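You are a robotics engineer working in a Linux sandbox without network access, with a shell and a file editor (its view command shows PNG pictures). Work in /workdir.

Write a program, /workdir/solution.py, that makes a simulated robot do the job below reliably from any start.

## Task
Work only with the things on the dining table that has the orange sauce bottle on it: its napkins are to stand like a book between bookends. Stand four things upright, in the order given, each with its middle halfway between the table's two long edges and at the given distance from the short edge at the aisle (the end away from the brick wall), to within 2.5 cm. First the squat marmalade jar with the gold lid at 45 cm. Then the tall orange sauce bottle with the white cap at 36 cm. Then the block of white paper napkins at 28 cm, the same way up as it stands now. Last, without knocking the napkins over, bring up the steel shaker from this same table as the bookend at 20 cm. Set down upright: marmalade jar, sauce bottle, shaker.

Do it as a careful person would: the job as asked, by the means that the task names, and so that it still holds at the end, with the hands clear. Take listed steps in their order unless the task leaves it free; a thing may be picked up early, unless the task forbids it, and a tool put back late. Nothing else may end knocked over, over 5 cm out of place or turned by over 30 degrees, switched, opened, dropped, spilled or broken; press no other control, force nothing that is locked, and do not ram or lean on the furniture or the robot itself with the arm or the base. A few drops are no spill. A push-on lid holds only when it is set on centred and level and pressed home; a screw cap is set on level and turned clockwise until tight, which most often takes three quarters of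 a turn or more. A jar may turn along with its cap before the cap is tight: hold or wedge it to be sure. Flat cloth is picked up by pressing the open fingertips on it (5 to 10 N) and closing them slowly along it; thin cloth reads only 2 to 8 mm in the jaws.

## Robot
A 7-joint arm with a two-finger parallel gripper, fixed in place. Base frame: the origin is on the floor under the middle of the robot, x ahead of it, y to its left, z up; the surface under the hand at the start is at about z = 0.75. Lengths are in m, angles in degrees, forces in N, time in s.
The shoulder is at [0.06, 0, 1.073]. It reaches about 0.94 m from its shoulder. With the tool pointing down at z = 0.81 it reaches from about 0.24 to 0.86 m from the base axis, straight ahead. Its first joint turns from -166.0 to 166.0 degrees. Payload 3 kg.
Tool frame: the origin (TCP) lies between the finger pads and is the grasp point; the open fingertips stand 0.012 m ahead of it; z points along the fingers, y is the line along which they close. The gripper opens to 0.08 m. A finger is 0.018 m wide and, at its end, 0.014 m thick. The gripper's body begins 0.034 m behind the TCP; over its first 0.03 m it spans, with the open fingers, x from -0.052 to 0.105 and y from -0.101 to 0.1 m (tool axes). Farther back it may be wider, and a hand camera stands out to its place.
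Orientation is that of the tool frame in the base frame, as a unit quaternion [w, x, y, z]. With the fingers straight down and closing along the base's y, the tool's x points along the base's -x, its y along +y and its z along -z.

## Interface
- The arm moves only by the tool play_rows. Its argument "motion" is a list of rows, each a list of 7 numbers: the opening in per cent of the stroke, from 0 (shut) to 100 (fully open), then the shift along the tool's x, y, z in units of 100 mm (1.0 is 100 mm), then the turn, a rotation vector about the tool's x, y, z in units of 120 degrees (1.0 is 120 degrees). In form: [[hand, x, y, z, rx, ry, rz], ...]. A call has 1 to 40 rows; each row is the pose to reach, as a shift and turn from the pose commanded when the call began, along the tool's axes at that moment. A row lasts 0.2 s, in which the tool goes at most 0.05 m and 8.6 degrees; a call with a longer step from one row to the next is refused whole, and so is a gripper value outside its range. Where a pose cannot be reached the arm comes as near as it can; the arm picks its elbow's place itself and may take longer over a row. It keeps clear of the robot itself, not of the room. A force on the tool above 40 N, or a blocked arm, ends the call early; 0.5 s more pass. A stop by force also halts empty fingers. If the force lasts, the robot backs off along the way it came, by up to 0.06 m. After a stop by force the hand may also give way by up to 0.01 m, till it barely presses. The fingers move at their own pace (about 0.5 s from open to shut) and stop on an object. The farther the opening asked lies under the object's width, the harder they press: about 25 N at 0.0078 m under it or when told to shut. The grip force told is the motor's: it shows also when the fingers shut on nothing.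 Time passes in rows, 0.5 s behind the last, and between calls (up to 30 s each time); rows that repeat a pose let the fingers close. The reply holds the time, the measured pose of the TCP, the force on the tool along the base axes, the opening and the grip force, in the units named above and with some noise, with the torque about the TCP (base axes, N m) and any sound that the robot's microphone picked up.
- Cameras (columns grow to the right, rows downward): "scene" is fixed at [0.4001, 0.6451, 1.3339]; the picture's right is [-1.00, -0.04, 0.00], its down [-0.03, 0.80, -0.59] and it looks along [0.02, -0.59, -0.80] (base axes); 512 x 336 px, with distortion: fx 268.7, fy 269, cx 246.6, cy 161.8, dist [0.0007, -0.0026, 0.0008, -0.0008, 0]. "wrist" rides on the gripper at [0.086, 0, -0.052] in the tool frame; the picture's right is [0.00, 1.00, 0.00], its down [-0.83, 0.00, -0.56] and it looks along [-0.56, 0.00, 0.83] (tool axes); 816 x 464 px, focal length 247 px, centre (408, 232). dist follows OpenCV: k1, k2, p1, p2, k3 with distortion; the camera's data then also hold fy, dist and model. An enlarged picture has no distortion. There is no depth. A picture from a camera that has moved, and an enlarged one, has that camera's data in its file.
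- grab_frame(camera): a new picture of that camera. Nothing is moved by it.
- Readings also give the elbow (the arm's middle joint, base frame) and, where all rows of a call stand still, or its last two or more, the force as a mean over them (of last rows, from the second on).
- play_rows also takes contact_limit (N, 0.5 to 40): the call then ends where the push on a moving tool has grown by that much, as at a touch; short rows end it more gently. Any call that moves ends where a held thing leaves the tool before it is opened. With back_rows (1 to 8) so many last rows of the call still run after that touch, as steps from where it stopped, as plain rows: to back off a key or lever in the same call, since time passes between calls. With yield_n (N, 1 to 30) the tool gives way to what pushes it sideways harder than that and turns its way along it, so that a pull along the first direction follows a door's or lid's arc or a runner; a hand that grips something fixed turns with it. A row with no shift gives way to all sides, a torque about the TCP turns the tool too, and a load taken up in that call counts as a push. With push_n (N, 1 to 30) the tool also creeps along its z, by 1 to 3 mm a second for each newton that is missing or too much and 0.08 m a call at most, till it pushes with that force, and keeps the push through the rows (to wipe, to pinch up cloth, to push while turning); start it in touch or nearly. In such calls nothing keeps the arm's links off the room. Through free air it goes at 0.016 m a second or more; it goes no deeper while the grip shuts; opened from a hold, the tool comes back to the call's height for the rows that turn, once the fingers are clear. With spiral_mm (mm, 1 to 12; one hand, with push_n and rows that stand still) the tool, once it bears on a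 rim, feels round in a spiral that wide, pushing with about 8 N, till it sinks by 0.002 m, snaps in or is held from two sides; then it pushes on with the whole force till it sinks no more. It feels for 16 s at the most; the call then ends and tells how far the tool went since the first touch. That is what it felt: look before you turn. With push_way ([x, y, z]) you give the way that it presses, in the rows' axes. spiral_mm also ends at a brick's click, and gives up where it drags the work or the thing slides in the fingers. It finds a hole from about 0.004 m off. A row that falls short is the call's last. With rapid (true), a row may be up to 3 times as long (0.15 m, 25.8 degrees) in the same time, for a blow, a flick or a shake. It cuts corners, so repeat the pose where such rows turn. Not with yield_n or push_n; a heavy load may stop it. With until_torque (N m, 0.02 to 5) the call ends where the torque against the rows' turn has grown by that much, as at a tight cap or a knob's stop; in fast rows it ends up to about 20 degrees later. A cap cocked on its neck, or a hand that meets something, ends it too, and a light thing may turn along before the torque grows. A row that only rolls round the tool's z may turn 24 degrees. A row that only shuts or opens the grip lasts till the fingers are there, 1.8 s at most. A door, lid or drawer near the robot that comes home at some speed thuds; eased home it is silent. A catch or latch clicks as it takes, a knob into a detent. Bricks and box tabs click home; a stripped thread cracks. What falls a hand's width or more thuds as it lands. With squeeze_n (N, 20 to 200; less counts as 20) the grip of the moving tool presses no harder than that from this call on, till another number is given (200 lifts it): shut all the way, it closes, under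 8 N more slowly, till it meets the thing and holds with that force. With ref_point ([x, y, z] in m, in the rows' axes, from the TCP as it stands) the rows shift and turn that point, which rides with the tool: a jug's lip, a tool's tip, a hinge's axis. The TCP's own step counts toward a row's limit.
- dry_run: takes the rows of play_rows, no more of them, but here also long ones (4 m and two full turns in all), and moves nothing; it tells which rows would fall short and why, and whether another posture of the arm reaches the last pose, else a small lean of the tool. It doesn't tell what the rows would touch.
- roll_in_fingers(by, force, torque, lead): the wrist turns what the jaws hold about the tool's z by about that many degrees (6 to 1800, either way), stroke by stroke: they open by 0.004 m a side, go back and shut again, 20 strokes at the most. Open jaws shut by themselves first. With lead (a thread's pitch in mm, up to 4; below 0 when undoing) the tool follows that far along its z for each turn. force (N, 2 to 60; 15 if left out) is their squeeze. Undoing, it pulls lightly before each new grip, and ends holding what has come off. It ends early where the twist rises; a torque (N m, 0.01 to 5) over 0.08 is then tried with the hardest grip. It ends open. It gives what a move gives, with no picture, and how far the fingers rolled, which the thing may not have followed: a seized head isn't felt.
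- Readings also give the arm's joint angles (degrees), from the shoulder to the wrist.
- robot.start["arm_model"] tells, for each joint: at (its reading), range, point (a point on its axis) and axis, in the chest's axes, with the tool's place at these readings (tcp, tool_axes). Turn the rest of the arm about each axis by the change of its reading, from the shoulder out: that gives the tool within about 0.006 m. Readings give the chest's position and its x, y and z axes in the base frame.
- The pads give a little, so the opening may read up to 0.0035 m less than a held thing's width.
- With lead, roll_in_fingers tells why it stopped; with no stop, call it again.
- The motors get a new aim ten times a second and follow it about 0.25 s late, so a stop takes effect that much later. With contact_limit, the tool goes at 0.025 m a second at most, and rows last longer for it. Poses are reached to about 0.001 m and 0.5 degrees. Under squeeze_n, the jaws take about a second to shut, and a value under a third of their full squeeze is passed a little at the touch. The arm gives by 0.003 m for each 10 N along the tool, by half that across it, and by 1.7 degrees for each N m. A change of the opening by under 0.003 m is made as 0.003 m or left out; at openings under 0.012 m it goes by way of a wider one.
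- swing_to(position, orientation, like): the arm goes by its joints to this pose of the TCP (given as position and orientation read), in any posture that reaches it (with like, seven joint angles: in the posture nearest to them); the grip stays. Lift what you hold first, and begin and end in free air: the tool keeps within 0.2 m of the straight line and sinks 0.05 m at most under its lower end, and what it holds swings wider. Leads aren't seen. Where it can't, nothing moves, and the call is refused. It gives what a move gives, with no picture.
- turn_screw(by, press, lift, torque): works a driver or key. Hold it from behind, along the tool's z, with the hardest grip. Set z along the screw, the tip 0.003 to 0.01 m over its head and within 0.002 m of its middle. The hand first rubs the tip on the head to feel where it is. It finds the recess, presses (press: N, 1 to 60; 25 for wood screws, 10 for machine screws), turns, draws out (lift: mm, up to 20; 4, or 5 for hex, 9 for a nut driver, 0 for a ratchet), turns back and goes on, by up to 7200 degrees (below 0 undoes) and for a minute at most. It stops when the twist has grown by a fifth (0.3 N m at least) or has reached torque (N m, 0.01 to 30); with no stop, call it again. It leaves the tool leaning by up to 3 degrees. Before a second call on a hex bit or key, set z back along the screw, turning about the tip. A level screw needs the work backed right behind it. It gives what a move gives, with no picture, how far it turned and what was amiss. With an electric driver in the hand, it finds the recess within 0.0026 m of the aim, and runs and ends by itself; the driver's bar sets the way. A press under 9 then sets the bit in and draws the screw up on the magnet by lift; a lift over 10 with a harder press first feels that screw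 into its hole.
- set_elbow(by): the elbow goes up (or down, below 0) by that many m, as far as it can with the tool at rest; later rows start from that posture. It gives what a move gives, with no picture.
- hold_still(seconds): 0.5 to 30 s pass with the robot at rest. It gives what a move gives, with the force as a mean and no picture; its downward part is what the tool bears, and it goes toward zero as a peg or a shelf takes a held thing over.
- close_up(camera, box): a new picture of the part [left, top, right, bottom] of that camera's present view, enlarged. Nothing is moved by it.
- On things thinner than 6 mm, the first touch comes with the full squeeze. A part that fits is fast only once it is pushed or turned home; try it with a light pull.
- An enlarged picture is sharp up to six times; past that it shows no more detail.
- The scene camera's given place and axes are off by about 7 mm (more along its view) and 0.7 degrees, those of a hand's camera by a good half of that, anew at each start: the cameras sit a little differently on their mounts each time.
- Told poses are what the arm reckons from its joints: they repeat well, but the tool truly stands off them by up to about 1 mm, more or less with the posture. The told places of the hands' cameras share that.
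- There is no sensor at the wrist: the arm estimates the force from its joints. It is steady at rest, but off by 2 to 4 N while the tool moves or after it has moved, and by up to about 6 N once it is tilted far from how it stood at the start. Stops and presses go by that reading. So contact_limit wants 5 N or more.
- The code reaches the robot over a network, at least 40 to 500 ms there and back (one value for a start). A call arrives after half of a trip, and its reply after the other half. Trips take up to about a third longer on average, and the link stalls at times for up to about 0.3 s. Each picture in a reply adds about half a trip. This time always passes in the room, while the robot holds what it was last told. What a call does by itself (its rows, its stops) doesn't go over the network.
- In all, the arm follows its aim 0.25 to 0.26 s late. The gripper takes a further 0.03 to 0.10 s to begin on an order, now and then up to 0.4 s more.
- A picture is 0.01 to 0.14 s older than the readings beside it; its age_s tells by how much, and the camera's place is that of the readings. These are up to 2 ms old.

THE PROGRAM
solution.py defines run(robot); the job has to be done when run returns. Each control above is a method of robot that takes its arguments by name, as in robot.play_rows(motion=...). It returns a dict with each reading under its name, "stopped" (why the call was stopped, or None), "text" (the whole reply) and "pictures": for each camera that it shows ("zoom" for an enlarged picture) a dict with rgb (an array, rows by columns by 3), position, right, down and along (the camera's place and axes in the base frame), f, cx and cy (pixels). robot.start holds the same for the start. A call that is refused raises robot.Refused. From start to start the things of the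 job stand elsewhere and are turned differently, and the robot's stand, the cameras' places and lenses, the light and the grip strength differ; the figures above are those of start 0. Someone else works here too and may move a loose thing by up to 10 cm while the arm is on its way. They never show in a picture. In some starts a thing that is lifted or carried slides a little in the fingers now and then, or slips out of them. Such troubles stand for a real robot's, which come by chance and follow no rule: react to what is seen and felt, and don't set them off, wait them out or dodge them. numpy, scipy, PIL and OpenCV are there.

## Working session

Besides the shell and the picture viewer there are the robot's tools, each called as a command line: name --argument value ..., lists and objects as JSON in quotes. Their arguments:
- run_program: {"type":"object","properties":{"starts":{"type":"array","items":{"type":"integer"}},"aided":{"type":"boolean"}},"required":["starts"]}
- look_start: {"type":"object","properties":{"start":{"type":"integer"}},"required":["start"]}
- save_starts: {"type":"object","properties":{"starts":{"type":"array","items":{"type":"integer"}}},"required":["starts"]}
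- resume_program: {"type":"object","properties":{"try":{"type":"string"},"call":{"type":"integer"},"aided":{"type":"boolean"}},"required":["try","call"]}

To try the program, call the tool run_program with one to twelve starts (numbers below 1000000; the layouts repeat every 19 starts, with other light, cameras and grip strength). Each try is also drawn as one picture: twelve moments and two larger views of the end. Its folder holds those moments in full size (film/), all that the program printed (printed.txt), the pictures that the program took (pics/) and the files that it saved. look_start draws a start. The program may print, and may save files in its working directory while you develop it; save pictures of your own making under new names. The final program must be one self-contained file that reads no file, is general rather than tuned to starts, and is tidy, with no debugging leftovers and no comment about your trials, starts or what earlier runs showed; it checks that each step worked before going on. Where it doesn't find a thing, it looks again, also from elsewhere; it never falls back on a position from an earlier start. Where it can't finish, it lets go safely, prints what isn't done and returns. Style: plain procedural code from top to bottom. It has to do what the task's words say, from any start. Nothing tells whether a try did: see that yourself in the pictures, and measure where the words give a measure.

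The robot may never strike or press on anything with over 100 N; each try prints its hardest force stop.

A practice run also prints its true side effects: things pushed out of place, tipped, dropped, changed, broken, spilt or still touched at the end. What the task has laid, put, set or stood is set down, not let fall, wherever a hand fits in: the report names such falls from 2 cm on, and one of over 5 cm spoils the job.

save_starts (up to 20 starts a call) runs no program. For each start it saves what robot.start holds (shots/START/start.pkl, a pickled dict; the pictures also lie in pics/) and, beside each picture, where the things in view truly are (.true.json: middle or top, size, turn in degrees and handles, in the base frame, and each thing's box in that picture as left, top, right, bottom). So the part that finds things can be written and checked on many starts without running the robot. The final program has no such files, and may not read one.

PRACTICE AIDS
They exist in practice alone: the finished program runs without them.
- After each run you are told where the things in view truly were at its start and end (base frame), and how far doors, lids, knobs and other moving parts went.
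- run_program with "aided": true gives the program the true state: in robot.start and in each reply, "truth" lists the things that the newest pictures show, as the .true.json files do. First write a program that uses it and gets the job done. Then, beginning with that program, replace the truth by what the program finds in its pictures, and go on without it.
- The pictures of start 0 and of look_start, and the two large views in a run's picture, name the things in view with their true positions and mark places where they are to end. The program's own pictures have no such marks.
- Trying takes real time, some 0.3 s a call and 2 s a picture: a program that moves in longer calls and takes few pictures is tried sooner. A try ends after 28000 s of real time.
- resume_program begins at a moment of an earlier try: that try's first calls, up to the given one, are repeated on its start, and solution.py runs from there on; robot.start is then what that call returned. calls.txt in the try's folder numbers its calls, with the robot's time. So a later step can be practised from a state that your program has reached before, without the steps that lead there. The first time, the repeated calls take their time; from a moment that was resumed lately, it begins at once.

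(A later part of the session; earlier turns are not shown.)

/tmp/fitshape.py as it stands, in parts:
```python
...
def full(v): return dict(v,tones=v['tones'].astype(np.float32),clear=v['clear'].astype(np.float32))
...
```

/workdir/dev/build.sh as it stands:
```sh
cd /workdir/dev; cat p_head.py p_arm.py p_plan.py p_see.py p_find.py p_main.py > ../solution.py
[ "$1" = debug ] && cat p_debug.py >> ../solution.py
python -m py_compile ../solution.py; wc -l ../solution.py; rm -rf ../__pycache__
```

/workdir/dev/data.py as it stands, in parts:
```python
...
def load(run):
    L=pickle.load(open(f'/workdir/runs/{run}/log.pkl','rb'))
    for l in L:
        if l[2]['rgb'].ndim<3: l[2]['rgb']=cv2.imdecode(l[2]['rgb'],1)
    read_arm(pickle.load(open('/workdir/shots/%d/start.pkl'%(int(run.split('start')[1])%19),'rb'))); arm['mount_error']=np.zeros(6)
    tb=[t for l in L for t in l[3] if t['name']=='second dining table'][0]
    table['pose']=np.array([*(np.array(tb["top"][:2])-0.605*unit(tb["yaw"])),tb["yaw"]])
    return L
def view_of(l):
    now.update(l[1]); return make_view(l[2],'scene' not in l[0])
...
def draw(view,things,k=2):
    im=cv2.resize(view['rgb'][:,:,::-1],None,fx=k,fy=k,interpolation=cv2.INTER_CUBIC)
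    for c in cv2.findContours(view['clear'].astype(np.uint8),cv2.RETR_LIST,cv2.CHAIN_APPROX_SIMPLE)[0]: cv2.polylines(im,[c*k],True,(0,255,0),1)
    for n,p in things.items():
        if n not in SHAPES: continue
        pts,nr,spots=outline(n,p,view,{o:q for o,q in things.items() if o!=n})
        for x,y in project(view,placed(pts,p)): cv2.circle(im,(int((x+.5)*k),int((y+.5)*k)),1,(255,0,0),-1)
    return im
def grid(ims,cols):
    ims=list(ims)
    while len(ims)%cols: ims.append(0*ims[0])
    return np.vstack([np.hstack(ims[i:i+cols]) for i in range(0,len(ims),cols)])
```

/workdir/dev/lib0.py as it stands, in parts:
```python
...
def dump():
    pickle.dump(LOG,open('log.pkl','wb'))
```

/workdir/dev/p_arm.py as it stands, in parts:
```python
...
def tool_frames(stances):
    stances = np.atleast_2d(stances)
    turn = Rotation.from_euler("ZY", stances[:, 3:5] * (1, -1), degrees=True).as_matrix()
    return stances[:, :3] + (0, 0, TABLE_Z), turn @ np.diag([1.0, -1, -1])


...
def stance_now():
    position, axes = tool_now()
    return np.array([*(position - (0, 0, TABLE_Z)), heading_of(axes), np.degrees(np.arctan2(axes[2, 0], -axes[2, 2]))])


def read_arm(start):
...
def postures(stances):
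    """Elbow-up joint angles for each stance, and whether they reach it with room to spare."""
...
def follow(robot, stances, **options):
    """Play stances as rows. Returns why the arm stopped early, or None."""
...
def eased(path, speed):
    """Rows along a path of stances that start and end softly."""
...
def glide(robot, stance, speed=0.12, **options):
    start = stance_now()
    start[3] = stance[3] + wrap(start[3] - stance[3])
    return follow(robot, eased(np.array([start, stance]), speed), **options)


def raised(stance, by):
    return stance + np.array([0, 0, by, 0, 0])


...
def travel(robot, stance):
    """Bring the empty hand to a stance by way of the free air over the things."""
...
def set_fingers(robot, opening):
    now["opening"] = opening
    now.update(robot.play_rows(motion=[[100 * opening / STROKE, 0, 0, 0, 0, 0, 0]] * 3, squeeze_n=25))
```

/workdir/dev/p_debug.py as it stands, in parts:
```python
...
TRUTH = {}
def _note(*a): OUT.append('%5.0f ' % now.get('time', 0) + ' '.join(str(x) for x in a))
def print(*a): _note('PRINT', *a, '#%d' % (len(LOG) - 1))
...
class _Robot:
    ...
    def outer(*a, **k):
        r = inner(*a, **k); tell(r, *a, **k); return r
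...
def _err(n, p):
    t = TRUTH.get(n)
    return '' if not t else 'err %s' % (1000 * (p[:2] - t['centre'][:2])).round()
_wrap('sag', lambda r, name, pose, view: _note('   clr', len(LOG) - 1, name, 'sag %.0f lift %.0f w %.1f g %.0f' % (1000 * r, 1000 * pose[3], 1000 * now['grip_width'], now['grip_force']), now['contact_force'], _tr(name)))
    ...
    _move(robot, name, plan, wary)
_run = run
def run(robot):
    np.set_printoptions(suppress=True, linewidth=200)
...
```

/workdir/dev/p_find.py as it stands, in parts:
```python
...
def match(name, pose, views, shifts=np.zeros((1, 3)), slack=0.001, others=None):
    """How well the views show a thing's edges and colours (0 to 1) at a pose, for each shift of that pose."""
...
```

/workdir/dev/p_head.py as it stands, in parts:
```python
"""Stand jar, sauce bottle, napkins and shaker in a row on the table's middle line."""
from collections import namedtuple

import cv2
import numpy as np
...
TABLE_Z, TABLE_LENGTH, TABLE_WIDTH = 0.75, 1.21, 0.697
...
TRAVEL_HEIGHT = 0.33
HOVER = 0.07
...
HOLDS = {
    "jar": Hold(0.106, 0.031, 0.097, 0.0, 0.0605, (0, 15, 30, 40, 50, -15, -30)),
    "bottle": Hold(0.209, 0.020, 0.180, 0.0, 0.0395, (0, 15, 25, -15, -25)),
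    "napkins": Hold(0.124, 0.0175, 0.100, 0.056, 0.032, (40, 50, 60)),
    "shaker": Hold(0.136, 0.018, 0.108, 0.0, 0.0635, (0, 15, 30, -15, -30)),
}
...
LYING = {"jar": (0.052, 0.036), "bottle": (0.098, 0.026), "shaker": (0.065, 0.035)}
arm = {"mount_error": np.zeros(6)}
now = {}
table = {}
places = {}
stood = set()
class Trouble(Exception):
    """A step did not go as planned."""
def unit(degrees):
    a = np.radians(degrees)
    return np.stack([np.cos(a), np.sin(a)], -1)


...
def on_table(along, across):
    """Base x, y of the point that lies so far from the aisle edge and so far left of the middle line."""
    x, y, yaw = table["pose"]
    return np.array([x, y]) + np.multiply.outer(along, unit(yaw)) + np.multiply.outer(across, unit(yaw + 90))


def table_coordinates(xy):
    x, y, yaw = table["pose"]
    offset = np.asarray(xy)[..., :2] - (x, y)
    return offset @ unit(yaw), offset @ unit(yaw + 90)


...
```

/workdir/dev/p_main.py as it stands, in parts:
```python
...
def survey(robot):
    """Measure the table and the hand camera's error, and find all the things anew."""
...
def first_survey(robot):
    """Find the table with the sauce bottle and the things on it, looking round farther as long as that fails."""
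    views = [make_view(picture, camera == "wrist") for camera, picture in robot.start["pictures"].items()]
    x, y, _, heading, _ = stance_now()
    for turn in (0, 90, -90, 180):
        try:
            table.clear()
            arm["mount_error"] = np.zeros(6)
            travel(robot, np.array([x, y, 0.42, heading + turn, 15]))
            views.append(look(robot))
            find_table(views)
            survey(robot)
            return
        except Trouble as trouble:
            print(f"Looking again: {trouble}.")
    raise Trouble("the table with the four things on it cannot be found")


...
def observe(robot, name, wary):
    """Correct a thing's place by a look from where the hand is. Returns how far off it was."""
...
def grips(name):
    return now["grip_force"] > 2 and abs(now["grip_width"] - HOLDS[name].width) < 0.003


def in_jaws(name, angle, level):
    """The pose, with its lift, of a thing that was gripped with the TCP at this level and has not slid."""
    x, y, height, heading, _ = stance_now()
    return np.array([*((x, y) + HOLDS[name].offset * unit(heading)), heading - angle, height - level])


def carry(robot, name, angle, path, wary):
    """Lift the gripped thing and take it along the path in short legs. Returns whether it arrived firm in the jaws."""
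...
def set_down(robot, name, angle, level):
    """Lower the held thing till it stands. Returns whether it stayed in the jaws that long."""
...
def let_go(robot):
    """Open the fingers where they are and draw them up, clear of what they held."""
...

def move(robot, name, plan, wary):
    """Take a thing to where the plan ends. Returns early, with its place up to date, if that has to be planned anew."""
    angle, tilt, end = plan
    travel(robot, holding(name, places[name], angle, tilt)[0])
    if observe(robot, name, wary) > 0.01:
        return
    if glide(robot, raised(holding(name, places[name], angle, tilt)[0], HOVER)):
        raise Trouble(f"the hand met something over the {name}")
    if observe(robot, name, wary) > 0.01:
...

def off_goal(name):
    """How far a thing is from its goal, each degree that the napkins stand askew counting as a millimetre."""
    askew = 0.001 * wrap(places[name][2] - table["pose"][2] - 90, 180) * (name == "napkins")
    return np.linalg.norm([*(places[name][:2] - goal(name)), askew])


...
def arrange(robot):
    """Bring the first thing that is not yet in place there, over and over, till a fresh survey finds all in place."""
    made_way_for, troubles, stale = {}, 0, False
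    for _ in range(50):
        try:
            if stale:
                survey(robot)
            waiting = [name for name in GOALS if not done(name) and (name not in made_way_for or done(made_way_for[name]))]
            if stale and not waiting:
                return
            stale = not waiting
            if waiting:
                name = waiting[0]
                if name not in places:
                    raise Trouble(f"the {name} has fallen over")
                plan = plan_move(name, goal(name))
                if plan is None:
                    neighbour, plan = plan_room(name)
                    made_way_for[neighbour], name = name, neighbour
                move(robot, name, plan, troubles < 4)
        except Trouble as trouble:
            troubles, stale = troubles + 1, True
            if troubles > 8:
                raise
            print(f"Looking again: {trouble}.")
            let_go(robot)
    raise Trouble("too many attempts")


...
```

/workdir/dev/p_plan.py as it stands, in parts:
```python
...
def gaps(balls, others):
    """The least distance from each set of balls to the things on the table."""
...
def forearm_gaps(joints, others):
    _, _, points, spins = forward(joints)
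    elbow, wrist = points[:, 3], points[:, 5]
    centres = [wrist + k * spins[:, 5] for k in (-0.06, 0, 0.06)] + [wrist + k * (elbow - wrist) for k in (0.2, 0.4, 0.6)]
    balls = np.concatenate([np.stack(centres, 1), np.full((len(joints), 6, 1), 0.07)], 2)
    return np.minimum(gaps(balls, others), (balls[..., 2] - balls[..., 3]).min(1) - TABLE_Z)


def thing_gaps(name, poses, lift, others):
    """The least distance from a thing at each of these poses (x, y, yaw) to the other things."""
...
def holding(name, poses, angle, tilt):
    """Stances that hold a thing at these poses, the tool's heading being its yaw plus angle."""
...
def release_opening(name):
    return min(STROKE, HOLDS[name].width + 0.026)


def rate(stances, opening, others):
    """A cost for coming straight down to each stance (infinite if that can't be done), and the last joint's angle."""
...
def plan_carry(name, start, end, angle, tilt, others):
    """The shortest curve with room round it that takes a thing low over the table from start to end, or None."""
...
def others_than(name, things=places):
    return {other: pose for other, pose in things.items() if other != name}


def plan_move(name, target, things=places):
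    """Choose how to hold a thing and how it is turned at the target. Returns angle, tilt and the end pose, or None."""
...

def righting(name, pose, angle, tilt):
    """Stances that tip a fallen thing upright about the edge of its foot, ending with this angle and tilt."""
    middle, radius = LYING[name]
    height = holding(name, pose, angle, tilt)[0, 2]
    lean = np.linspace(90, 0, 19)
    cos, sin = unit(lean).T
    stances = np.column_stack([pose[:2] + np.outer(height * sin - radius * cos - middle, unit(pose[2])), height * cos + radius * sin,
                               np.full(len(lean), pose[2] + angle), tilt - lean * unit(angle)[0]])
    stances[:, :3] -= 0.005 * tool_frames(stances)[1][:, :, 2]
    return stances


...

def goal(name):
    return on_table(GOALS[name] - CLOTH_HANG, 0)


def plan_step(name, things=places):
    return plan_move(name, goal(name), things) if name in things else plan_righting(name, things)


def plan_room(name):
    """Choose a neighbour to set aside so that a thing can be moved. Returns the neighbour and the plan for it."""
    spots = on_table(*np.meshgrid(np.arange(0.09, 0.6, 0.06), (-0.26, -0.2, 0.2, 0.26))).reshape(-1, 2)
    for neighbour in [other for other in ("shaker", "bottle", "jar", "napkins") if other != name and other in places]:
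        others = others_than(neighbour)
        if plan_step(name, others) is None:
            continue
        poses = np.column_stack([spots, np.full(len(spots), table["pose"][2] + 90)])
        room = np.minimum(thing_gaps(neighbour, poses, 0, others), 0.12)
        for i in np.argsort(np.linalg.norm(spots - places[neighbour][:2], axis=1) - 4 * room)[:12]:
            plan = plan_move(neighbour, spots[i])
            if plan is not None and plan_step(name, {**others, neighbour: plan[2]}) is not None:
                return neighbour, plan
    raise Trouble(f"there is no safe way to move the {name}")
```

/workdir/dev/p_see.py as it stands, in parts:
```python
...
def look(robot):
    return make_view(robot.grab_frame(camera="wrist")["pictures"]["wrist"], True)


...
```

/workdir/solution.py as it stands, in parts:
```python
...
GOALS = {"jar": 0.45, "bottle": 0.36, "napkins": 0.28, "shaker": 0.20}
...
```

```bash
cd /workdir && cat > /tmp/t22.py <<'E'
exec(open('/workdir/dev/data.py').read())
st=pickle.load(open(f'/workdir/shots/14/start.pkl','rb')); read_arm(st); print(arm['range'].T, arm['point'], arm['tcp'])
table['pose']=np.array([0.342,0.17,45])
for name,at in (('jar',(0.4,-0.1)),('shaker',(0.15,0.1)),('bottle',(0.2,-0.1))):
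  for yaw in range(0,360,45):
    pose=np.array([*on_table(*at),45+yaw]); s='%s %3d '%(name,yaw)
    for angle,tilt in ((180,-45),(180,-55),(0,65),(0,72)):
        S=righting(name,pose,angle,tilt); j,r=postures(S); hj,hr=postures(np.column_stack([S[:,:2],np.full(len(S),TRAVEL_HEIGHT),S[:,3:]]))
        s+='| r%2d hr%2d dh%3.0f dj%3.0f f%4.0f '%(r.sum(),hr.sum(),np.abs(j-hj).max(),np.abs(np.diff(j,axis=0)).max(),1000*forearm_gaps(j,{}).min())
    print(s)
E
python /tmp/t22.py
```

```text
[[-164.  -99. -164.    6. -164.  -33. -209.]
 [ 164.   99.  164.  174.  164.  179.  119.]] [[ 0.06    0.      0.    ]
 [ 0.06    0.      0.    ]
 [ 0.035  -0.0326  0.3133]
 [ 0.0846  0.0324  0.324 ]
 [ 0.3018  0.3167  0.162 ]
 [ 0.3018  0.3167  0.162 ]
 [ 0.3552  0.3867  0.0551]] [ 0.3553  0.3867 -0.0449]
jar   0 | r12 hr11 dh117 dj103 f-103 | r11 hr12 dh187 dj165 f -82 | r11 hr 8 dh141 dj 18 f -37 | r11 hr 9 dh158 dj 21 f  16 
jar  45 | r14 hr11 dh 53 dj 11 f -59 | r15 hr13 dh 35 dj 10 f   4 | r12 hr10 dh 31 dj  9 f  83 | r13 hr12 dh 30 dj  9 f 111 
jar  90 | r15 hr12 dh 27 dj  7 f  51 | r14 hr11 dh 27 dj  8 f  -7 | r13 hr10 dh 28 dj  8 f -63 | r12 hr 9 dh 29 dj  8 f -86 
jar 135 | r12 hr10 dh262 dj201 f -84 | r10 hr 9 dh207 dj207 f -99 | r 9 hr 8 dh100 dj108 f-110 | r 8 hr 7 dh 98 dj106 f-110 
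jar 180 | r11 hr 7 dh 66 dj 78 f-114 | r10 hr 7 dh 56 dj 80 f-101 | r 9 hr 7 dh133 dj133 f-109 | r 8 hr 7 dh135 dj135 f-107 
jar 225 | r 8 hr 7 dh278 dj 31 f  30 | r 7 hr 5 dh202 dj220 f -63 | r10 hr 8 dh140 dj140 f -75 | r 9 hr 7 dh106 dj116 f -67 
jar 270 | r13 hr13 dh 28 dj  8 f  29 | r13 hr14 dh 29 dj  8 f  93 | r19 hr16 dh 31 dj  8 f 134 | r19 hr16 dh 31 dj  7 f 117 
jar 315 | r11 hr11 dh101 dj110 f -85 | r11 hr12 dh 91 dj 51 f-100 | r15 hr13 dh 84 dj 16 f -10 | r16 hr14 dh 51 dj 16 f  34 
shaker   0 | r14 hr16 dh 70 dj 36 f 156 | r14 hr15 dh113 dj 17 f 128 | r12 hr13 dh120 dj  9 f 103 | r10 hr12 dh124 dj 14 f  90 
shaker  45 | r19 hr19 dh 47 dj 16 f 161 | r19 hr19 dh 48 dj 17 f 175 | r13 hr 9 dh 91 dj316 f 182 | r14 hr10 dh 92 dj313 f 173 
shaker  90 | r19 hr19 dh 34 dj 11 f 151 | r19 hr19 dh 36 dj 12 f 163 | r15 hr17 dh 49 dj 19 f 149 | r16 hr19 dh 43 dj 19 f 155 
shaker 135 | r19 hr19 dh 58 dj 20 f 158 | r19 hr19 dh 62 dj 21 f 165 | r17 hr19 dh 55 dj 23 f 166 | r18 hr19 dh 49 dj 25 f 155 
shaker 180 | r15 hr18 dh 69 dj 14 f  85 | r17 hr18 dh 65 dj 14 f  98 | r17 hr17 dh 57 dj 15 f 120 | r17 hr16 dh 56 dj 16 f   6 
shaker 225 | r11 hr 5 dh103 dj316 f 160 | r12 hr 3 dh 81 dj316 f 167 | r19 hr19 dh 67 dj 26 f 166 | r19 hr19 dh 60 dj 28 f 156 
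shaker 270 | r11 hr13 dh 58 dj 15 f 151 | r10 hr12 dh 59 dj 15 f 155 | r19 hr19 dh 39 dj 13 f 169 | r19 hr19 dh 40 dj 13 f 154 
shaker 315 | r15 hr19 dh 36 dj 15 f 159 | r13 hr18 dh 38 dj 15 f 173 | r19 hr19 dh 44 dj 16 f 181 | r19 hr19 dh 46 dj 17 f 171 
bottle   0 | r18 hr16 dh 59 dj 23 f 102 | r19 hr18 dh 59 dj 23 f 172 | r10 hr12 dh189 dj 77 f 165 | r11 hr12 dh191 dj136 f 118 
bottle  45 | r19 hr19 dh 26 dj  9 f 138 | r19 hr19 dh 29 dj  9 f 154 | r13 hr12 dh 35 dj 16 f 141 | r14 hr13 dh 34 dj 13 f 152 
bottle  90 | r19 hr19 dh 34 dj 10 f 136 | r19 hr19 dh 33 dj 11 f 147 | r17 hr19 dh 40 dj 17 f 140 | r18 hr19 dh 37 dj 12 f 151 
bottle 135 | r17 hr17 dh 82 dj 29 f 154 | r16 hr16 dh230 dj 39 f -22 | r15 hr15 dh133 dj162 f -82 | r15 hr14 dh 87 dj108 f-105 
bottle 180 | r12 hr10 dh 75 dj 37 f  44 | r12 hr10 dh 65 dj 29 f -30 | r15 hr14 dh207 dj212 f  93 | r14 hr13 dh206 dj206 f  77 
bottle 225 | r 9 hr 9 dh 36 dj316 f 137 | r 8 hr 8 dh 36 dj316 f 147 | r19 hr19 dh 35 dj 13 f 152 | r19 hr19 dh 36 dj 14 f 153 
bottle 270 | r15 hr17 dh 26 dj  9 f 137 | r13 hr16 dh 29 dj  9 f 152 | r19 hr19 dh 31 dj  9 f 162 | r19 hr19 dh 33 dj  9 f 165 
bottle 315 | r16 hr17 dh 42 dj 18 f 133 | r15 hr19 dh 43 dj 18 f 169 | r19 hr19 dh 46 dj 19 f 177 | r19 hr19 dh 49 dj 19 f 178 
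```

```bash
cd /workdir && python - <<'E'
s=open('dev/p_plan.py').read()
a=s.index('def righting('); b=s.index('def goal(')
s=s[:a]+'''def righting(name, pose, angle, tilt, turn):
    """Stances that tip a fallen thing upright by its top and turn it on the way, and balls that cover its body."""
    middle, radius = LYING[name]
    height = max(HOLDS[name].lowest, HOLDS[name].top - 0.02)
    lean = np.linspace(90, 0, 13)
    yaw = pose[2] + turn * (1 - lean / 90) ** 2
    cos, sin = unit(lean).T
    foot = np.column_stack([pose[:2] + np.outer(radius * cos - middle, unit(pose[2])), radius * sin])
    axis = np.column_stack([sin[:, None] * unit(yaw), cos])
    stances = np.column_stack([foot + height * axis, yaw + angle, tilt - lean * unit(angle)[0]])
    stances[:, :3] -= 0.005 * tool_frames(stances)[1][:, :, 2]
    centres = foot[:, None] + np.linspace(0.04, height, 4)[:, None] * axis[:, None] + (0, 0, TABLE_Z)
    return stances, np.dstack([centres, np.full(centres.shape[:2], 0.04)])


def plan_righting(name, things=places):
    """Choose how to stand a fallen thing up. Returns angle, tilt and turn, or None."""
    pose, others = things["fallen " + name], others_than("fallen " + name, things)
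    plans = [(angle, tilt, turn) for angle, tilt in ((180, -45), (180, -55), (0, 65), (0, 75), (0, 85)) for turn in range(-135, 136, 45)]
    stances, bodies = (np.array(part) for part in zip(*(righting(name, pose, *plan) for plan in plans)))
    cost, last_joint = (part.reshape(len(plans), -1) for part in rate(np.vstack(stances), release_opening(name), others))
    cost, gap = cost.mean(1) + np.abs(plans)[:, 2] / 45, gaps(bodies, others)
    cost[(np.abs(np.diff(last_joint)).max(1) > 45) | (gap.min(1) < np.minimum(0.005, gap[:, 0] - 0.003))] = np.inf
    return plans[cost.argmin()] if np.isfinite(cost.min()) else None


'''+s[b:]
open('dev/p_plan.py','w').write(s)
E
python /tmp/t21.py | grep -v room
```

```text
jar [ 0.44 -0.16] 292 none free:None 1.0s
jar [0.53 0.02] 360 none free:None 1.0s
bottle [ 0.09 -0.08] 189 none free:None 0.9s
shaker [0.21 0.03] 275 none free:(0, 65, 0) 0.9s
jar [ 0.51 -0.15] 275 none free:None 0.9s
bottle [ 0.32 -0.21] 299 none free:None 1.0s
jar [ 0.39 -0.01] 121 none free:None 1.0s
shaker [0.06 0.03] 238 none free:None 1.0s
bottle [ 0.28 -0.16] 291 none free:None 1.0s
jar [ 0.49 -0.18] 303 none free:None 1.0s
jar [ 0.41 -0.23] 287 none free:None 1.0s
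shaker [0.19 0.04] 290 none free:None 1.1s
jar [ 0.33 -0.08] 140 none free:(0, 85, -45) 1.0s
jar [ 0.52 -0.08] 343 none free:None 1.1s
jar [ 0.38 -0.26] 272 none free:None 1.1s
jar [ 0.33 -0.06] 157 none free:(180, -55, -135) 1.1s
jar [ 0.42 -0.22] 285 none free:None 1.1s
bottle [0.15 0.  ] 138 none free:None 1.1s
jar [ 0.57 -0.03] 26 none free:None 1.1s
jar [ 0.54 -0.21] 338 none free:None 1.0s
jar [0.41 0.07] 85 none free:(180, -45, 0) 1.0s
jar [ 0.34 -0.08] 216 none free:(0, 65, 90) 1.0s
jar [0.4  0.03] 86 none free:None 1.0s
jar [ 0.49 -0.16] 319 none free:None 1.0s
jar [0.45 0.07] 82 none free:None 1.0s
jar [ 0.4  -0.19] 284 none free:None 1.0s
bottle [ 0.36 -0.13] 293 none free:None 1.0s
jar [ 0.51 -0.12] 312 none free:None 1.0s
bottle [ 0.06 -0.04] 162 none free:None 1.0s
jar [ 0.44 -0.19] 275 none free:None 1.0s
jar [ 0.53 -0.07] 25 none free:None 1.0s
jar [ 0.51 -0.2 ] 332 none free:None 1.0s
```

```bash
cd /workdir && python - <<'E'
s=open('dev/p_main.py').read()
a=s.index('def move('); b=s.index('def off_goal(')
s=s[:a]+'''def approach(robot, shape, stance, wary):
    """Bring the hand over a thing, looking twice on the way. Returns whether the thing is still where it was."""
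    travel(robot, stance)
    if observe(robot, shape, wary) > 0.01:
        return False
    if glide(robot, raised(stance, HOVER)):
        raise Trouble(f"the hand met something over the {shape}")
    return observe(robot, shape, wary) <= 0.01


def take(robot, name, shape, stance):
    """Come down round a thing and grip it."""
    now["opening"] = release_opening(name)
    if glide(robot, raised(stance, HOVER)) or glide(robot, stance, 0.025, contact_limit=7):
        raise Trouble(f"the fingers met something on their way round the {shape}")
    if match(shape, places[shape], [look(robot)], slack=0.002)[0] < 0.45:
        raise Trouble(f"the {shape} is not between the fingers")
    set_fingers(robot, HOLDS[name].width - 0.005)
    if not grips(name):
        raise Trouble(f"the jaws missed the {shape}")
    stood.discard(name)


def move(robot, name, plan, wary):
    """Take a thing to where the plan ends. Returns early, with its place up to date, if that has to be planned anew."""
    angle, tilt, end = plan
    if not approach(robot, name, holding(name, places[name], angle, tilt)[0], wary):
        return
    path = plan_carry(name, places[name], end, angle, tilt, others_than(name))
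    if path is None:
        return
    take(robot, name, name, path[0])
    try:
        if not carry(robot, name, angle, path, wary):
            print(f"Carrying the {name} is broken off.")
    finally:
        gently = set_down(robot, name, angle, path[0, 2])
    places[name] = in_jaws(name, angle, path[0, 2])[:3]
    let_go(robot)
    observe(robot, name, wary)
    if gently and off_goal(name) < 0.007:
        stood.add(name)


def stand_up(robot, name, plan, wary):
    """Tip a fallen thing upright where it lies; lay it back if it meets something on the way."""
    shape = "fallen " + name
    print(f"The {name} has fallen over.")
    if not approach(robot, shape, righting(name, places[shape], *plan)[0][0], wary):
        return
    path = righting(name, places[shape], *plan)[0]
    take(robot, name, shape, path[0])
    if follow(robot, eased(np.vstack([path[0], raised(path, 0.01)]), 0.025), contact_limit=15):
        reached = np.abs(path[:, 4] - stance_now()[4]).argmin()
        if grips(name):
            follow(robot, eased(raised(path[reached::-1], 0.002), 0.025), contact_limit=15)
    else:
        set_down(robot, name, plan[0], path[-1, 2])
    let_go(robot)
    survey(robot)


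'''+s[b:]
a=s.index('            if waiting:\n'); b=s.index('        except Trouble as trouble:\n            troubles')
s=s[:a]+'''            if waiting:
                name = min(waiting, key=lambda thing: thing in places)
                plan = plan_step(name)
                if plan is None:
                    neighbour, plan = plan_room(name)
                    if name in places:
                        made_way_for[neighbour] = name
                    name = neighbour
                step = move if name in places else stand_up
                step(robot, name, plan, troubles < 4)
'''+s[b:]
open('dev/p_main.py','w').write(s)
s=open('dev/p_debug.py').read()
s=s.replace('''_run = run
''','''_stand_up = stand_up
def stand_up(robot, name, plan, wary):
    _note('STANDUP', name, plan, np.round(table_coordinates(places['fallen ' + name]), 3), places['fallen ' + name][2] - table['pose'][2], TRUTH.get(name))
    _stand_up(robot, name, plan, wary)
_run = run
''').replace("t = TRUTH.get(n)\n","t = TRUTH.get(n.split()[-1])\n")
open('dev/p_debug.py','w').write(s)
E
cat > dev/p_resume.py <<'E'

# ---- resumed start
_run2 = run
def run(robot):
    import pickle
    base = pickle.load(open('/workdir/shots/%d/start.pkl' % LAYOUT, 'rb')) if False else None
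    _run2(robot)
E
rm dev/p_resume.py; sed -n 149,175p runs/010_start52/calls.txt; python - <<'E'
import pickle
s=pickle.load(open('/workdir/shots/14/start.pkl','rb')); print({k:(v if k not in('pictures','text') else '') for k,v in s.items()})
E
```

```text
149 252.0 s grab_frame
150 254.8 s play_rows
151 255.9 s play_rows
152 257.7 s play_rows
153 259.8 s swing_to
154 259.8 s grab_frame
155 262.7 s swing_to
156 262.8 s grab_frame
157 267.7 s swing_to
158 267.8 s grab_frame
159 292.1 s swing_to
160 292.2 s grab_frame
161 295.2 s play_rows
162 295.2 s grab_frame
163 297.3 s play_rows
164 301.6 s play_rows
165 301.7 s grab_frame
166 303.7 s play_rows
167 303.7 s grab_frame
168 306.6 s play_rows
169 306.7 s grab_frame
170 308.6 s play_rows
171 308.7 s grab_frame
172 310.4 s play_rows
173 314.6 s play_rows
174 316.0 s play_rows
175 318.5 s play_rows
{'stopped': None, 'text': '', 'time': 0.0, 'position': [0.3552, 0.3865, 1.028], 'orientation': [0.0, 0.0, 1.0, 0.0], 'contact_force': [0.0, 0.0, 0.0], 'wrist_torque': [0.0, 0.0, 0.0], 'grip_width': 0.08, 'grip_force': 0.1, 'joint angles': [52.6, -7.5, 0.1, 134.0, 0.0, 53.5, 52.6], 'elbow': [0.085, 0.0323, 1.397], 'chest position': [0.0, -0.0001, 1.0728], 'chest axes': [[1.0, -0.0002, 0.0], [0.0002, 1.0, 0.0], [0.0, 0.0, 1.0]], 'pictures': '', 'arm_model': {'at': [52.56, -7.48, 0.07, 133.97, 0.01, 53.49, 52.64], 'range': [[-164.0, 164.0], [-99.0, 99.0], [-164.0, 164.0], [6.0, 174.0], [-164.0, 164.0], [-33.0, 179.0], [-209.0, 119.0]], 'point': [[0.06, 0.0, 0.0], [0.06, 0.0, 0.0], [0.035, -0.0326, 0.3133], [0.0846, 0.0324, 0.324], [0.3018, 0.3167, 0.162], [0.3018, 0.3167, 0.162], [0.3552, 0.3867, 0.0551]], 'axis': [[0.0, 0.0, 1.0], [-0.794, 0.6079, 0.0], [-0.0791, -0.1033, 0.9915], [-0.7948, 0.6069, -0.0002], [0.488, 0.6389, -0.5947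], [-0.7947, 0.607, -0.0001], [0.0002, 0.0002, -1.0]], 'slides': [False, False, False, False, False, False, False], 'tcp': [0.3553, 0.3867, -0.0449], 'tool_axes': [[-1.0, 0.0002, -0.0002], [0.0002, 1.0, 0.0002], [0.0002, 0.0002, -1.0]]}}
```

```bash
cd /workdir && cat > dev/mkresume.py <<'E'
import pickle,sys,re,os,numpy as np
run=sys.argv[1]; extra=open(sys.argv[2]).read() if len(sys.argv)>2 else 'def before(robot): pass\n'
L=pickle.load(open(f'/workdir/runs/{run}/log.pkl','rb')); s=pickle.load(open('/workdir/shots/%d/start.pkl'%(int(run.split('start')[1])%19),'rb'))
pose=[float(x) for x in re.search(r'table \[(.*?)\] mount',open(f'/workdir/runs/{run}/out.txt').read())[1].split()]
os.system('sh /workdir/dev/build.sh debug')
open('/workdir/solution.py','a').write(f'''
{extra}
_read_arm = read_arm
def read_arm(start):
    _read_arm({{**start, 'arm_model': {s['arm_model']!r}, 'pictures': {{'wrist': _R.grab_frame(camera='wrist')['pictures']['wrist']}}}})
def first_survey(robot):
    table['pose'] = np.array({pose}); survey(robot); stood.update(n for n in GOALS if n in places); before(robot)
_run3 = run
def run(robot):
    global _R; _R = robot; _run3(robot)
''')
E
python dev/mkresume.py 010_start52
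```

```text
1048 ../solution.py
```

resume_program --try "010_start52" --call 152 --aided true

```text
start 52: the program ran to its end; ended at 551 s after 64 calls; force stops 0; side effects: shaker tipped; shaker was dropped, not set down; picture: runs/013_start52/film.png
truly, at the start (base frame, m): orange marmalade jar middle [0.726, 0.288, 0.801], turned 53.0 degrees; second dining table top [0.771, 0.601, 0.75], turned 45.0 degrees; burger sauce bottle middle [0.55, 0.182, 0.848], turned 135.0 degrees; paper napkins middle [0.417, 0.394, 0.812], turned 135.0 degrees; oregano shaker middle [0.248, 0.417, 0.815], turned 45.0 degrees
truly, at the end (base frame, m): orange marmalade jar middle [0.651, 0.48, 0.801], turned 52.0 degrees; second dining table top [0.771, 0.601, 0.75], turned 45.0 degrees; burger sauce bottle middle [0.588, 0.417, 0.848], turned 138.0 degrees; paper napkins middle [0.532, 0.359, 0.812], turned 135.0 degrees; oregano shaker middle [0.421, 0.417, 0.784], turned -44.0 degrees; burger sauce bottle flip lid middle [0.588, 0.417, 0.95], turned to -0.0 degrees (shut 0.0, open 150.0); lid middle [0.651, 0.48, 0.849], turned 52.0 degrees; fruit box middle [0.516, 0.686, 0.78], turned 45.0 degrees
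truly, parts that move: burger sauce bottle flip lid turns from 0 (shut) to 150 (open) degrees: -0 at the start, -0 to -0 on the way, -0 at the end
```

```bash
cd /workdir && head -60 runs/013_start52/out.txt | cut -c1-260
```

```text
  268   search jar 0.78 err [ 1. -1.]
  268   search bottle 0.81 err [ 0. -2.]
  268   search napkins 0.90 err [ 0. -1.]
  268   search shaker 0.44 err [ 45. 357.]
  268   search fallen shaker 0.85 err [-0. -1.]
  268   fruit (array([0.495, 0.245]), 'err [3. 7.]') table [ 0.3405  0.1706 44.8044] mount [-1.6  2.3  3.5 -3.3 -2.2 -0.5]
  268 PRINT Looking again: there is no safe way to move the shaker. #2
  301   search jar 0.78 err [ 1. -2.]
  301   search bottle 0.82 err [ 1. -2.]
  301   search napkins 0.89 err [ 0. -1.]
  301   search shaker 0.37 err [607. -38.]
  301   search fallen shaker 0.85 err [-0. -1.]
  301   fruit (array([0.495, 0.245]), 'err [5. 8.]') table [ 0.3392  0.1722 44.452 ] mount [-2.2  2.   3.5 -3.7 -2.  -7.3]
  301 PRINT Looking again: there is no safe way to move the shaker. #5
  335   search jar 0.78 err [ 1. -1.]
  335   search bottle 0.82 err [ 0. -2.]
  335   search napkins 0.90 err [ 1. -1.]
  335   search shaker 0.37 err [  8. 312.]
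  335   search fallen shaker 0.85 err [-0. -1.]
  335   fruit (array([0.495, 0.245]), 'err [3. 7.]') table [ 0.3408  0.1707 44.825 ] mount [-1.1  2.2  3.3 -3.7 -2.8 -0.3]
  335 PRINT Looking again: there is no safe way to move the shaker. #8
  367   search jar 0.80 err [ 1. -1.]
  367   search bottle 0.81 err [ 1. -2.]
  367   search napkins 0.89 err [ 0. -1.]
  367   search shaker 0.38 err [607. -36.]
  367   search fallen shaker 0.85 err [-0. -1.]
  367   fruit (array([0.495, 0.25 ]), 'err [-0. 11.]') table [ 0.3407  0.1705 44.8168] mount [-1.7  2.5  3.4 -2.8 -2.2 -0.7]
  367 PRINT Looking again: there is no safe way to move the shaker. #11
  399   search jar 0.79 err [ 1. -2.]
  399   search bottle 0.81 err [ 1. -2.]
  399   search napkins 0.89 err [ 1. -1.]
  399   search shaker 0.37 err [  8. 313.]
  399   search fallen shaker 0.84 err [ 0. -2.]
  399   fruit (array([0.495, 0.245]), 'err [4. 7.]') table [ 0.3401  0.1711 44.6528] mount [-1.4  2.4  3.4 -3.8 -2.6 -3.2]
  399 PRINT Looking again: there is no safe way to move the shaker. #14
  431   search jar 0.79 err [ 1. -2.]
  431   search bottle 0.82 err [ 1. -2.]
  431   search napkins 0.89 err [ 1. -1.]
  431   search shaker 0.37 err [607. -39.]
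  431   search fallen shaker 0.85 err [ 0. -1.]
  431   fruit (array([0.495, 0.245]), 'err [5. 7.]') table [ 0.3404  0.1713 44.6271] mount [-1.8  2.5  3.1 -3.1 -1.9 -4.5]
  431 PRINT Looking again: there is no safe way to move the shaker. #17
  464   search jar 0.81 err [ 1. -1.]
  464   search bottle 0.82 err [ 0. -2.]
  464   search napkins 0.90 err [ 0. -1.]
  464   search shaker 0.34 err [  8. 308.]
  464   search fallen shaker 0.84 err [-0. -2.]
  464   fruit (array([0.495, 0.25 ]), 'err [-0. 11.]') table [ 0.3408  0.1705 44.8024] mount [-1.5  2.   3.1 -3.7 -2.2 -0.9]
  464 PRINT Looking again: there is no safe way to move the shaker. #20
  496   search jar 0.79 err [ 1. -2.]
  496   search bottle 0.80 err [ 1. -2.]
  496   search napkins 0.89 err [ 0. -1.]
  496   search shaker 0.39 err [  6. 312.]
  496   search fallen shaker 0.85 err [-0. -2.]
  496   fruit (array([0.495, 0.245]), 'err [3. 7.]') table [ 0.3406  0.1707 44.7882] mount [-1.3  1.9  3.3 -4.3 -2.4 -0.7]
  496 PRINT Looking again: there is no safe way to move the shaker. #23
  528   search jar 0.79 err [ 1. -1.]
  528   search bottle 0.81 err [ 1. -2.]
  528   search napkins 0.89 err [ 1. -1.]
  528   search shaker 0.37 err [  8. 314.]
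```

```bash
cd /workdir && cat > /tmp/t23.py <<'E'
exec(open('/workdir/dev/data.py').read())
exec(open('/workdir/dev/p_main.py').read())
run=sys.argv[1]; L=load(run); idx=[i for i,l in enumerate(L) if 'look_from' in l[0]][:3]
look_from=lambda robot,o:[view_of(L[i]) for i in idx]
survey(None); pickle.dump((table,places),open('/tmp/state.pkl','wb'))
for n,p in places.items(): print(n,np.round(table_coordinates(p),3),p[2]-45)
cv2.imwrite('/tmp/v.png',grid([draw(view_of(L[i]),places,1) for i in idx],2))
name='shaker'
import itertools
for k in range(4):
    for gone in itertools.combinations(['jar','bottle','napkins','fruit'],k):
        print(gone,plan_righting(name,{n:p for n,p in places.items() if n not in gone}))
for n in ('napkins','bottle'): print(n,plan_move(n,on_table(0.15,-0.2)))
E
python /tmp/t23.py 013_start52
```

```text
jar [0.439 0.   ] -0.11974822028459187
bottle [0.349 0.   ] 98.73012249834176
napkins [ 0.268 -0.002] 89.84145849573557
fallen shaker [0.231 0.118] 8.411268100071261
fruit [0.495 0.245] -45.0
() None
('jar',) None
('bottle',) None
('napkins',) None
('fruit',) None
('jar', 'bottle') None
('jar', 'napkins') None
('jar', 'fruit') None
('bottle', 'napkins') (180, -55, 45)
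('bottle', 'fruit') None
('napkins', 'fruit') None
('jar', 'bottle', 'napkins') (180, -55, 45)
('jar', 'bottle', 'fruit') None
('jar', 'napkins', 'fruit') None
('bottle', 'napkins', 'fruit') (180, -55, 45)
napkins (np.float64(0.0), np.float64(40.0), array([  0.588 ,   0.1344, 134.8335]))
bottle (np.float64(90.0), np.float64(0.0), array([  0.588 ,   0.1344, 134.8335]))
```

View /tmp/v.png

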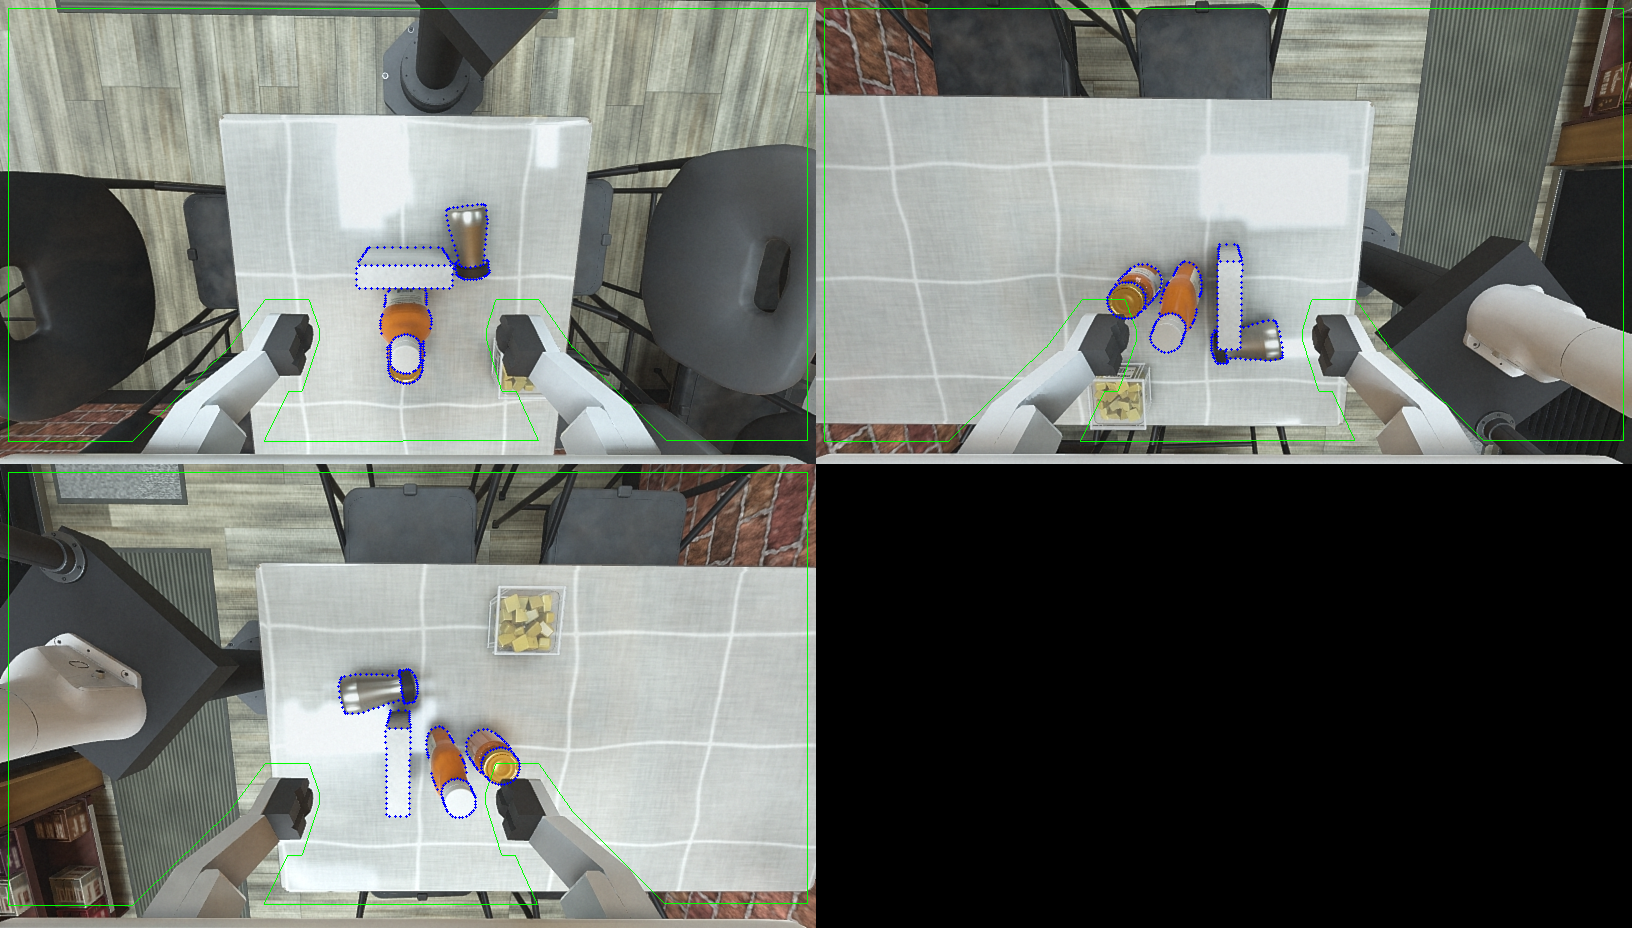

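```bash
cd /workdir && python - <<'E'
s=open('dev/p_plan.py').read()
a=s.index('def plan_room(')
s=s[:a]+'''def plan_room(name):
    """Choose a neighbour to set aside, alone or as the first of two, so that a thing can be moved. Returns it and its plan."""
    spots = on_table(*np.meshgrid(np.arange(0.09, 0.6, 0.06), (-0.26, -0.2, 0.2, 0.26))).reshape(-1, 2)
    poses = np.column_stack([spots, np.full(len(spots), table["pose"][2] + 90)])
    neighbours = [other for other in reversed(GOALS) if other != name and other in places]
    for neighbour, *second in [*permutations(neighbours, 1), *permutations(neighbours, 2)]:
        rest = {other: pose for other, pose in others_than(neighbour).items() if other not in second}
        if plan_step(name, rest) is None:
            continue
        room = np.minimum(thing_gaps(neighbour, poses, 0, others_than(neighbour)), 0.12)
        for i in np.argsort(np.linalg.norm(spots - places[neighbour][:2], axis=1) - 4 * room)[:12]:
            plan = plan_move(neighbour, spots[i])
            if plan is not None and plan_step(name, {**rest, neighbour: plan[2]}) is not None:
                return neighbour, plan
    raise Trouble(f"there is no safe way to move the {name}")
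'''
s=s.replace('[other for other in reversed(GOALS) if','[other for other in ("shaker", "bottle", "jar", "napkins") if')
open('dev/p_plan.py','w').write(s)
s=open('dev/p_head.py').read()
s=s.replace('from collections import namedtuple\n','from collections import namedtuple\nfrom itertools import permutations\n')
open('dev/p_head.py','w').write(s)
E
python dev/mkresume.py 010_start52
```

```text
1050 ../solution.py
```

resume_program --try "010_start52" --call 152 --aided true

```text
start 52: the program ran to its end; ended at 710 s after 150 calls; force stops 0; side effects: shaker tipped; picture: runs/014_start52/film.png
truly, at the start (base frame, m): orange marmalade jar middle [0.726, 0.288, 0.801], turned 53.0 degrees; second dining table top [0.771, 0.601, 0.75], turned 45.0 degrees; burger sauce bottle middle [0.55, 0.182, 0.848], turned 135.0 degrees; paper napkins middle [0.417, 0.394, 0.812], turned 135.0 degrees; oregano shaker middle [0.248, 0.417, 0.815], turned 45.0 degrees
truly, at the end (base frame, m): orange marmalade jar middle [0.651, 0.48, 0.801], turned 52.0 degrees; second dining table top [0.771, 0.601, 0.75], turned 45.0 degrees; burger sauce bottle middle [0.758, 0.302, 0.848], turned 136.0 degrees; paper napkins middle [0.631, 0.178, 0.812], turned 134.0 degrees; oregano shaker middle [0.422, 0.471, 0.784], turned -29.0 degrees; lid middle [0.651, 0.48, 0.849], turned 52.0 degrees; burger sauce bottle flip lid middle [0.759, 0.302, 0.95], turned to -0.0 degrees (shut 0.0, open 150.0); fruit box middle [0.516, 0.686, 0.78], turned 45.0 degrees
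truly, parts that move: burger sauce bottle flip lid turns from 0 (shut) to 150 (open) degrees: -0 at the start, -0 to -0 on the way, -0 at the end
```

```bash
cd /workdir && grep -v " search \| clr " runs/014_start52/out.txt | head -60 | cut -c1-260
```

```text
  268   fruit (array([0.5  , 0.245]), 'err [ 7. 11.]') table [ 0.3407  0.1708 44.7458] mount [-1.8  2.   3.2 -3.9 -1.9 -1.8]
  268 MOVE bottle hd 185 tilt 0 [0.348 0.   ] -> [ 0.39 -0.2 ]
  293   obs 3 c8 bottle shift 2 err [-1.  1.] [0.349 0.002]
  295   obs 4 c10 bottle shift 2 err [-1.  1.] [0.349 0.002]
  323   call 33 STOP stopped in row 16: the force on the tool changed by as much  [-0.9, -0.9, -3.0] h 0.183 w 0.0396
  332   obs 15 c37 bottle shift 2 err [-0.  2.] [ 0.39  -0.199]
  332 MOVE napkins hd 90 tilt 40 [ 0.268 -0.001] -> [ 0.21 -0.2 ]
  339   obs 16 c40 napkins shift 1 err [0. 0.] [ 0.269 -0.001]
  342   obs 17 c42 napkins shift 1 err [-0.  1.] [ 0.269 -0.   ]
  372   call 67 STOP stopped in row 18: the force on the tool changed by as much  [-1.2, -0.5, 1.1] h 0.103 w 0.0325
  381   obs 29 c71 napkins shift 2 err [ 1. -0.] [ 0.212 -0.2  ]
  381 STANDUP shaker (180, -55, 45) [0.23  0.118] 8.456116492640241 {'name': 'oregano shaker', 'centre': [0.421, 0.417, 0.784], 'size': [0.074, 0.074, 0.13], 'yaw': -44.0, 'tilt': 93, 'foot_top_z': [0.734, 0.834]}
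  381 PRINT The shaker has fallen over. #29
  386   obs 30 c74 fallen shaker shift 1 err [-0. -0.] [0.23  0.118]
  390   obs 31 c76 fallen shaker shift 1 err [-1.  0.] [0.23  0.119]
  398   call 81 STOP stopped in row 19: the held thing left the tool; the command [-0.3, -1.1, 0.8] h 0.118 w 0.0588
  422   fruit (array([0.495, 0.245]), 'err [3. 7.]') table [ 0.3409  0.1704 44.9007] mount [-0.3  2.1  3.  -3.7 -4.   0.1]
  422 PRINT Looking again: there is no safe way to move the shaker. #35
  453   fruit (array([0.495, 0.25 ]), 'err [-2. 10.]') table [ 0.3414  0.1694 45.0379] mount [-0.4  2.3  3.4 -3.5 -3.4  2.8]
  453 PRINT Looking again: there is no safe way to move the shaker. #38
  484   fruit (array([0.495, 0.25 ]), 'err [-0. 11.]') table [ 0.3405  0.1706 44.8128] mount [-0.8  2.6  3.2 -3.  -3.4 -0.6]
  484 PRINT Looking again: there is no safe way to move the shaker. #41
  516   fruit (array([0.495, 0.245]), 'err [2. 7.]') table [ 0.3416  0.17   44.9951] mount [-0.3  1.8  3.3 -4.2 -3.7  2.4]
  516 PRINT Looking again: there is no safe way to move the shaker. #44
  548   fruit (array([0.495, 0.25 ]), 'err [ 0. 11.]') table [ 0.3406  0.1711 44.719 ] mount [-0.9  2.4  3.2 -3.5 -3.3 -2. ]
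  548 PRINT Looking again: there is no safe way to move the shaker. #47
  582   fruit (array([0.495, 0.245]), 'err [3. 7.]') table [ 0.3406  0.1705 44.8234] mount [-0.5  2.1  3.2 -3.7 -3.8 -0. ]
  582 PRINT Looking again: there is no safe way to move the shaker. #50
  617   fruit (array([0.495, 0.245]), 'err [4. 8.]') table [ 0.3405  0.1711 44.7472] mount [-0.8  2.6  3.3 -2.7 -3.3 -1.6]
  617 PRINT Looking again: there is no safe way to move the shaker. #53
  652   fruit (array([0.495, 0.25 ]), 'err [ 0. 11.]') table [ 0.3404  0.1709 44.7152] mount [-1.4  2.5  3.5 -3.2 -2.6 -2.5]
  652 PRINT Looking again: there is no safe way to move the shaker. #56
  686   fruit (array([0.495, 0.245]), 'err [2. 7.]') table [ 0.3418  0.17   45.0435] mount [-0.3  2.5  3.  -2.4 -3.8  2.7]
  686 PRINT Giving up: there is no safe way to move the shaker. #59
  710 PRINT Done: jar at 44.9 cm, 0.0 cm off the middle line. #59
  710 PRINT Not done: bottle at 36 cm. #59
  710 PRINT Not done: napkins at 28 cm. #59
  710 PRINT Not done: shaker at 20 cm. #59
```

```bash
cd /workdir && tail -n +1 runs/014_start52/calls.txt | sed -n '1,3p;225,236p'; cat > /tmp/extra.py <<'E'
def before(robot):
    plan = plan_step('shaker'); _note(plan)
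    shape = 'fallen shaker'; name = 'shaker'
    approach(robot, shape, righting(name, places[shape], *plan)[0][0], True)
    path = righting(name, places[shape], *plan)[0]
    take(robot, name, shape, path[0])
    rows = eased(np.vstack([path[0], raised(path, 0.01)]), 0.025)
    for leg in np.array_split(rows, 8):
        r = follow(robot, leg, contact_limit=15); look(robot); _note(r, stance_now().round(3), now['grip_width'], now['grip_force'], now['contact_force'], TRUTH['shaker'])
        if r: break
    raise Trouble('end')
E
python dev/mkresume.py 010_start52 /tmp/extra.py
```

```text
1 1.7 s play_rows
2 2.9 s swing_to
3 3.0 s grab_frame
225 384.3 s play_rows
226 386.3 s swing_to
227 386.3 s grab_frame
228 389.9 s play_rows
229 390.0 s grab_frame
230 391.8 s play_rows
231 396.2 s play_rows
232 396.2 s grab_frame
233 397.9 s play_rows
234 402.2 s play_rows
235 404.2 s play_rows
236 405.5 s play_rows
1050 ../solution.py
```

resume_program --try "014_start52" --call 225 --aided true

```text
start 52: the program ran to its end; ended at 452 s after 35 calls; force stops 0; side effects: none; picture: runs/015_start52/film.png
truly, at the start (base frame, m): orange marmalade jar middle [0.726, 0.288, 0.801], turned 53.0 degrees; second dining table top [0.771, 0.601, 0.75], turned 45.0 degrees; burger sauce bottle middle [0.55, 0.182, 0.848], turned 135.0 degrees; paper napkins middle [0.417, 0.394, 0.812], turned 135.0 degrees; oregano shaker middle [0.248, 0.417, 0.815], turned 45.0 degrees
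truly, at the end (base frame, m): orange marmalade jar middle [0.651, 0.48, 0.801], turned 52.0 degrees; second dining table top [0.771, 0.601, 0.75], turned 45.0 degrees; burger sauce bottle middle [0.758, 0.302, 0.848], turned 136.0 degrees; paper napkins middle [0.631, 0.178, 0.812], turned 134.0 degrees; oregano shaker middle [0.401, 0.448, 0.815], turned 76.0 degrees; lid middle [0.651, 0.48, 0.849], turned 52.0 degrees; burger sauce bottle flip lid middle [0.758, 0.302, 0.95], turned to -0.0 degrees (shut 0.0, open 150.0); fruit box middle [0.516, 0.686, 0.78], turned 45.0 degrees
truly, parts that move: burger sauce bottle flip lid turns from 0 (shut) to 150 (open) degrees: -0 at the start, -0 to -0 on the way, -0 at the end
```

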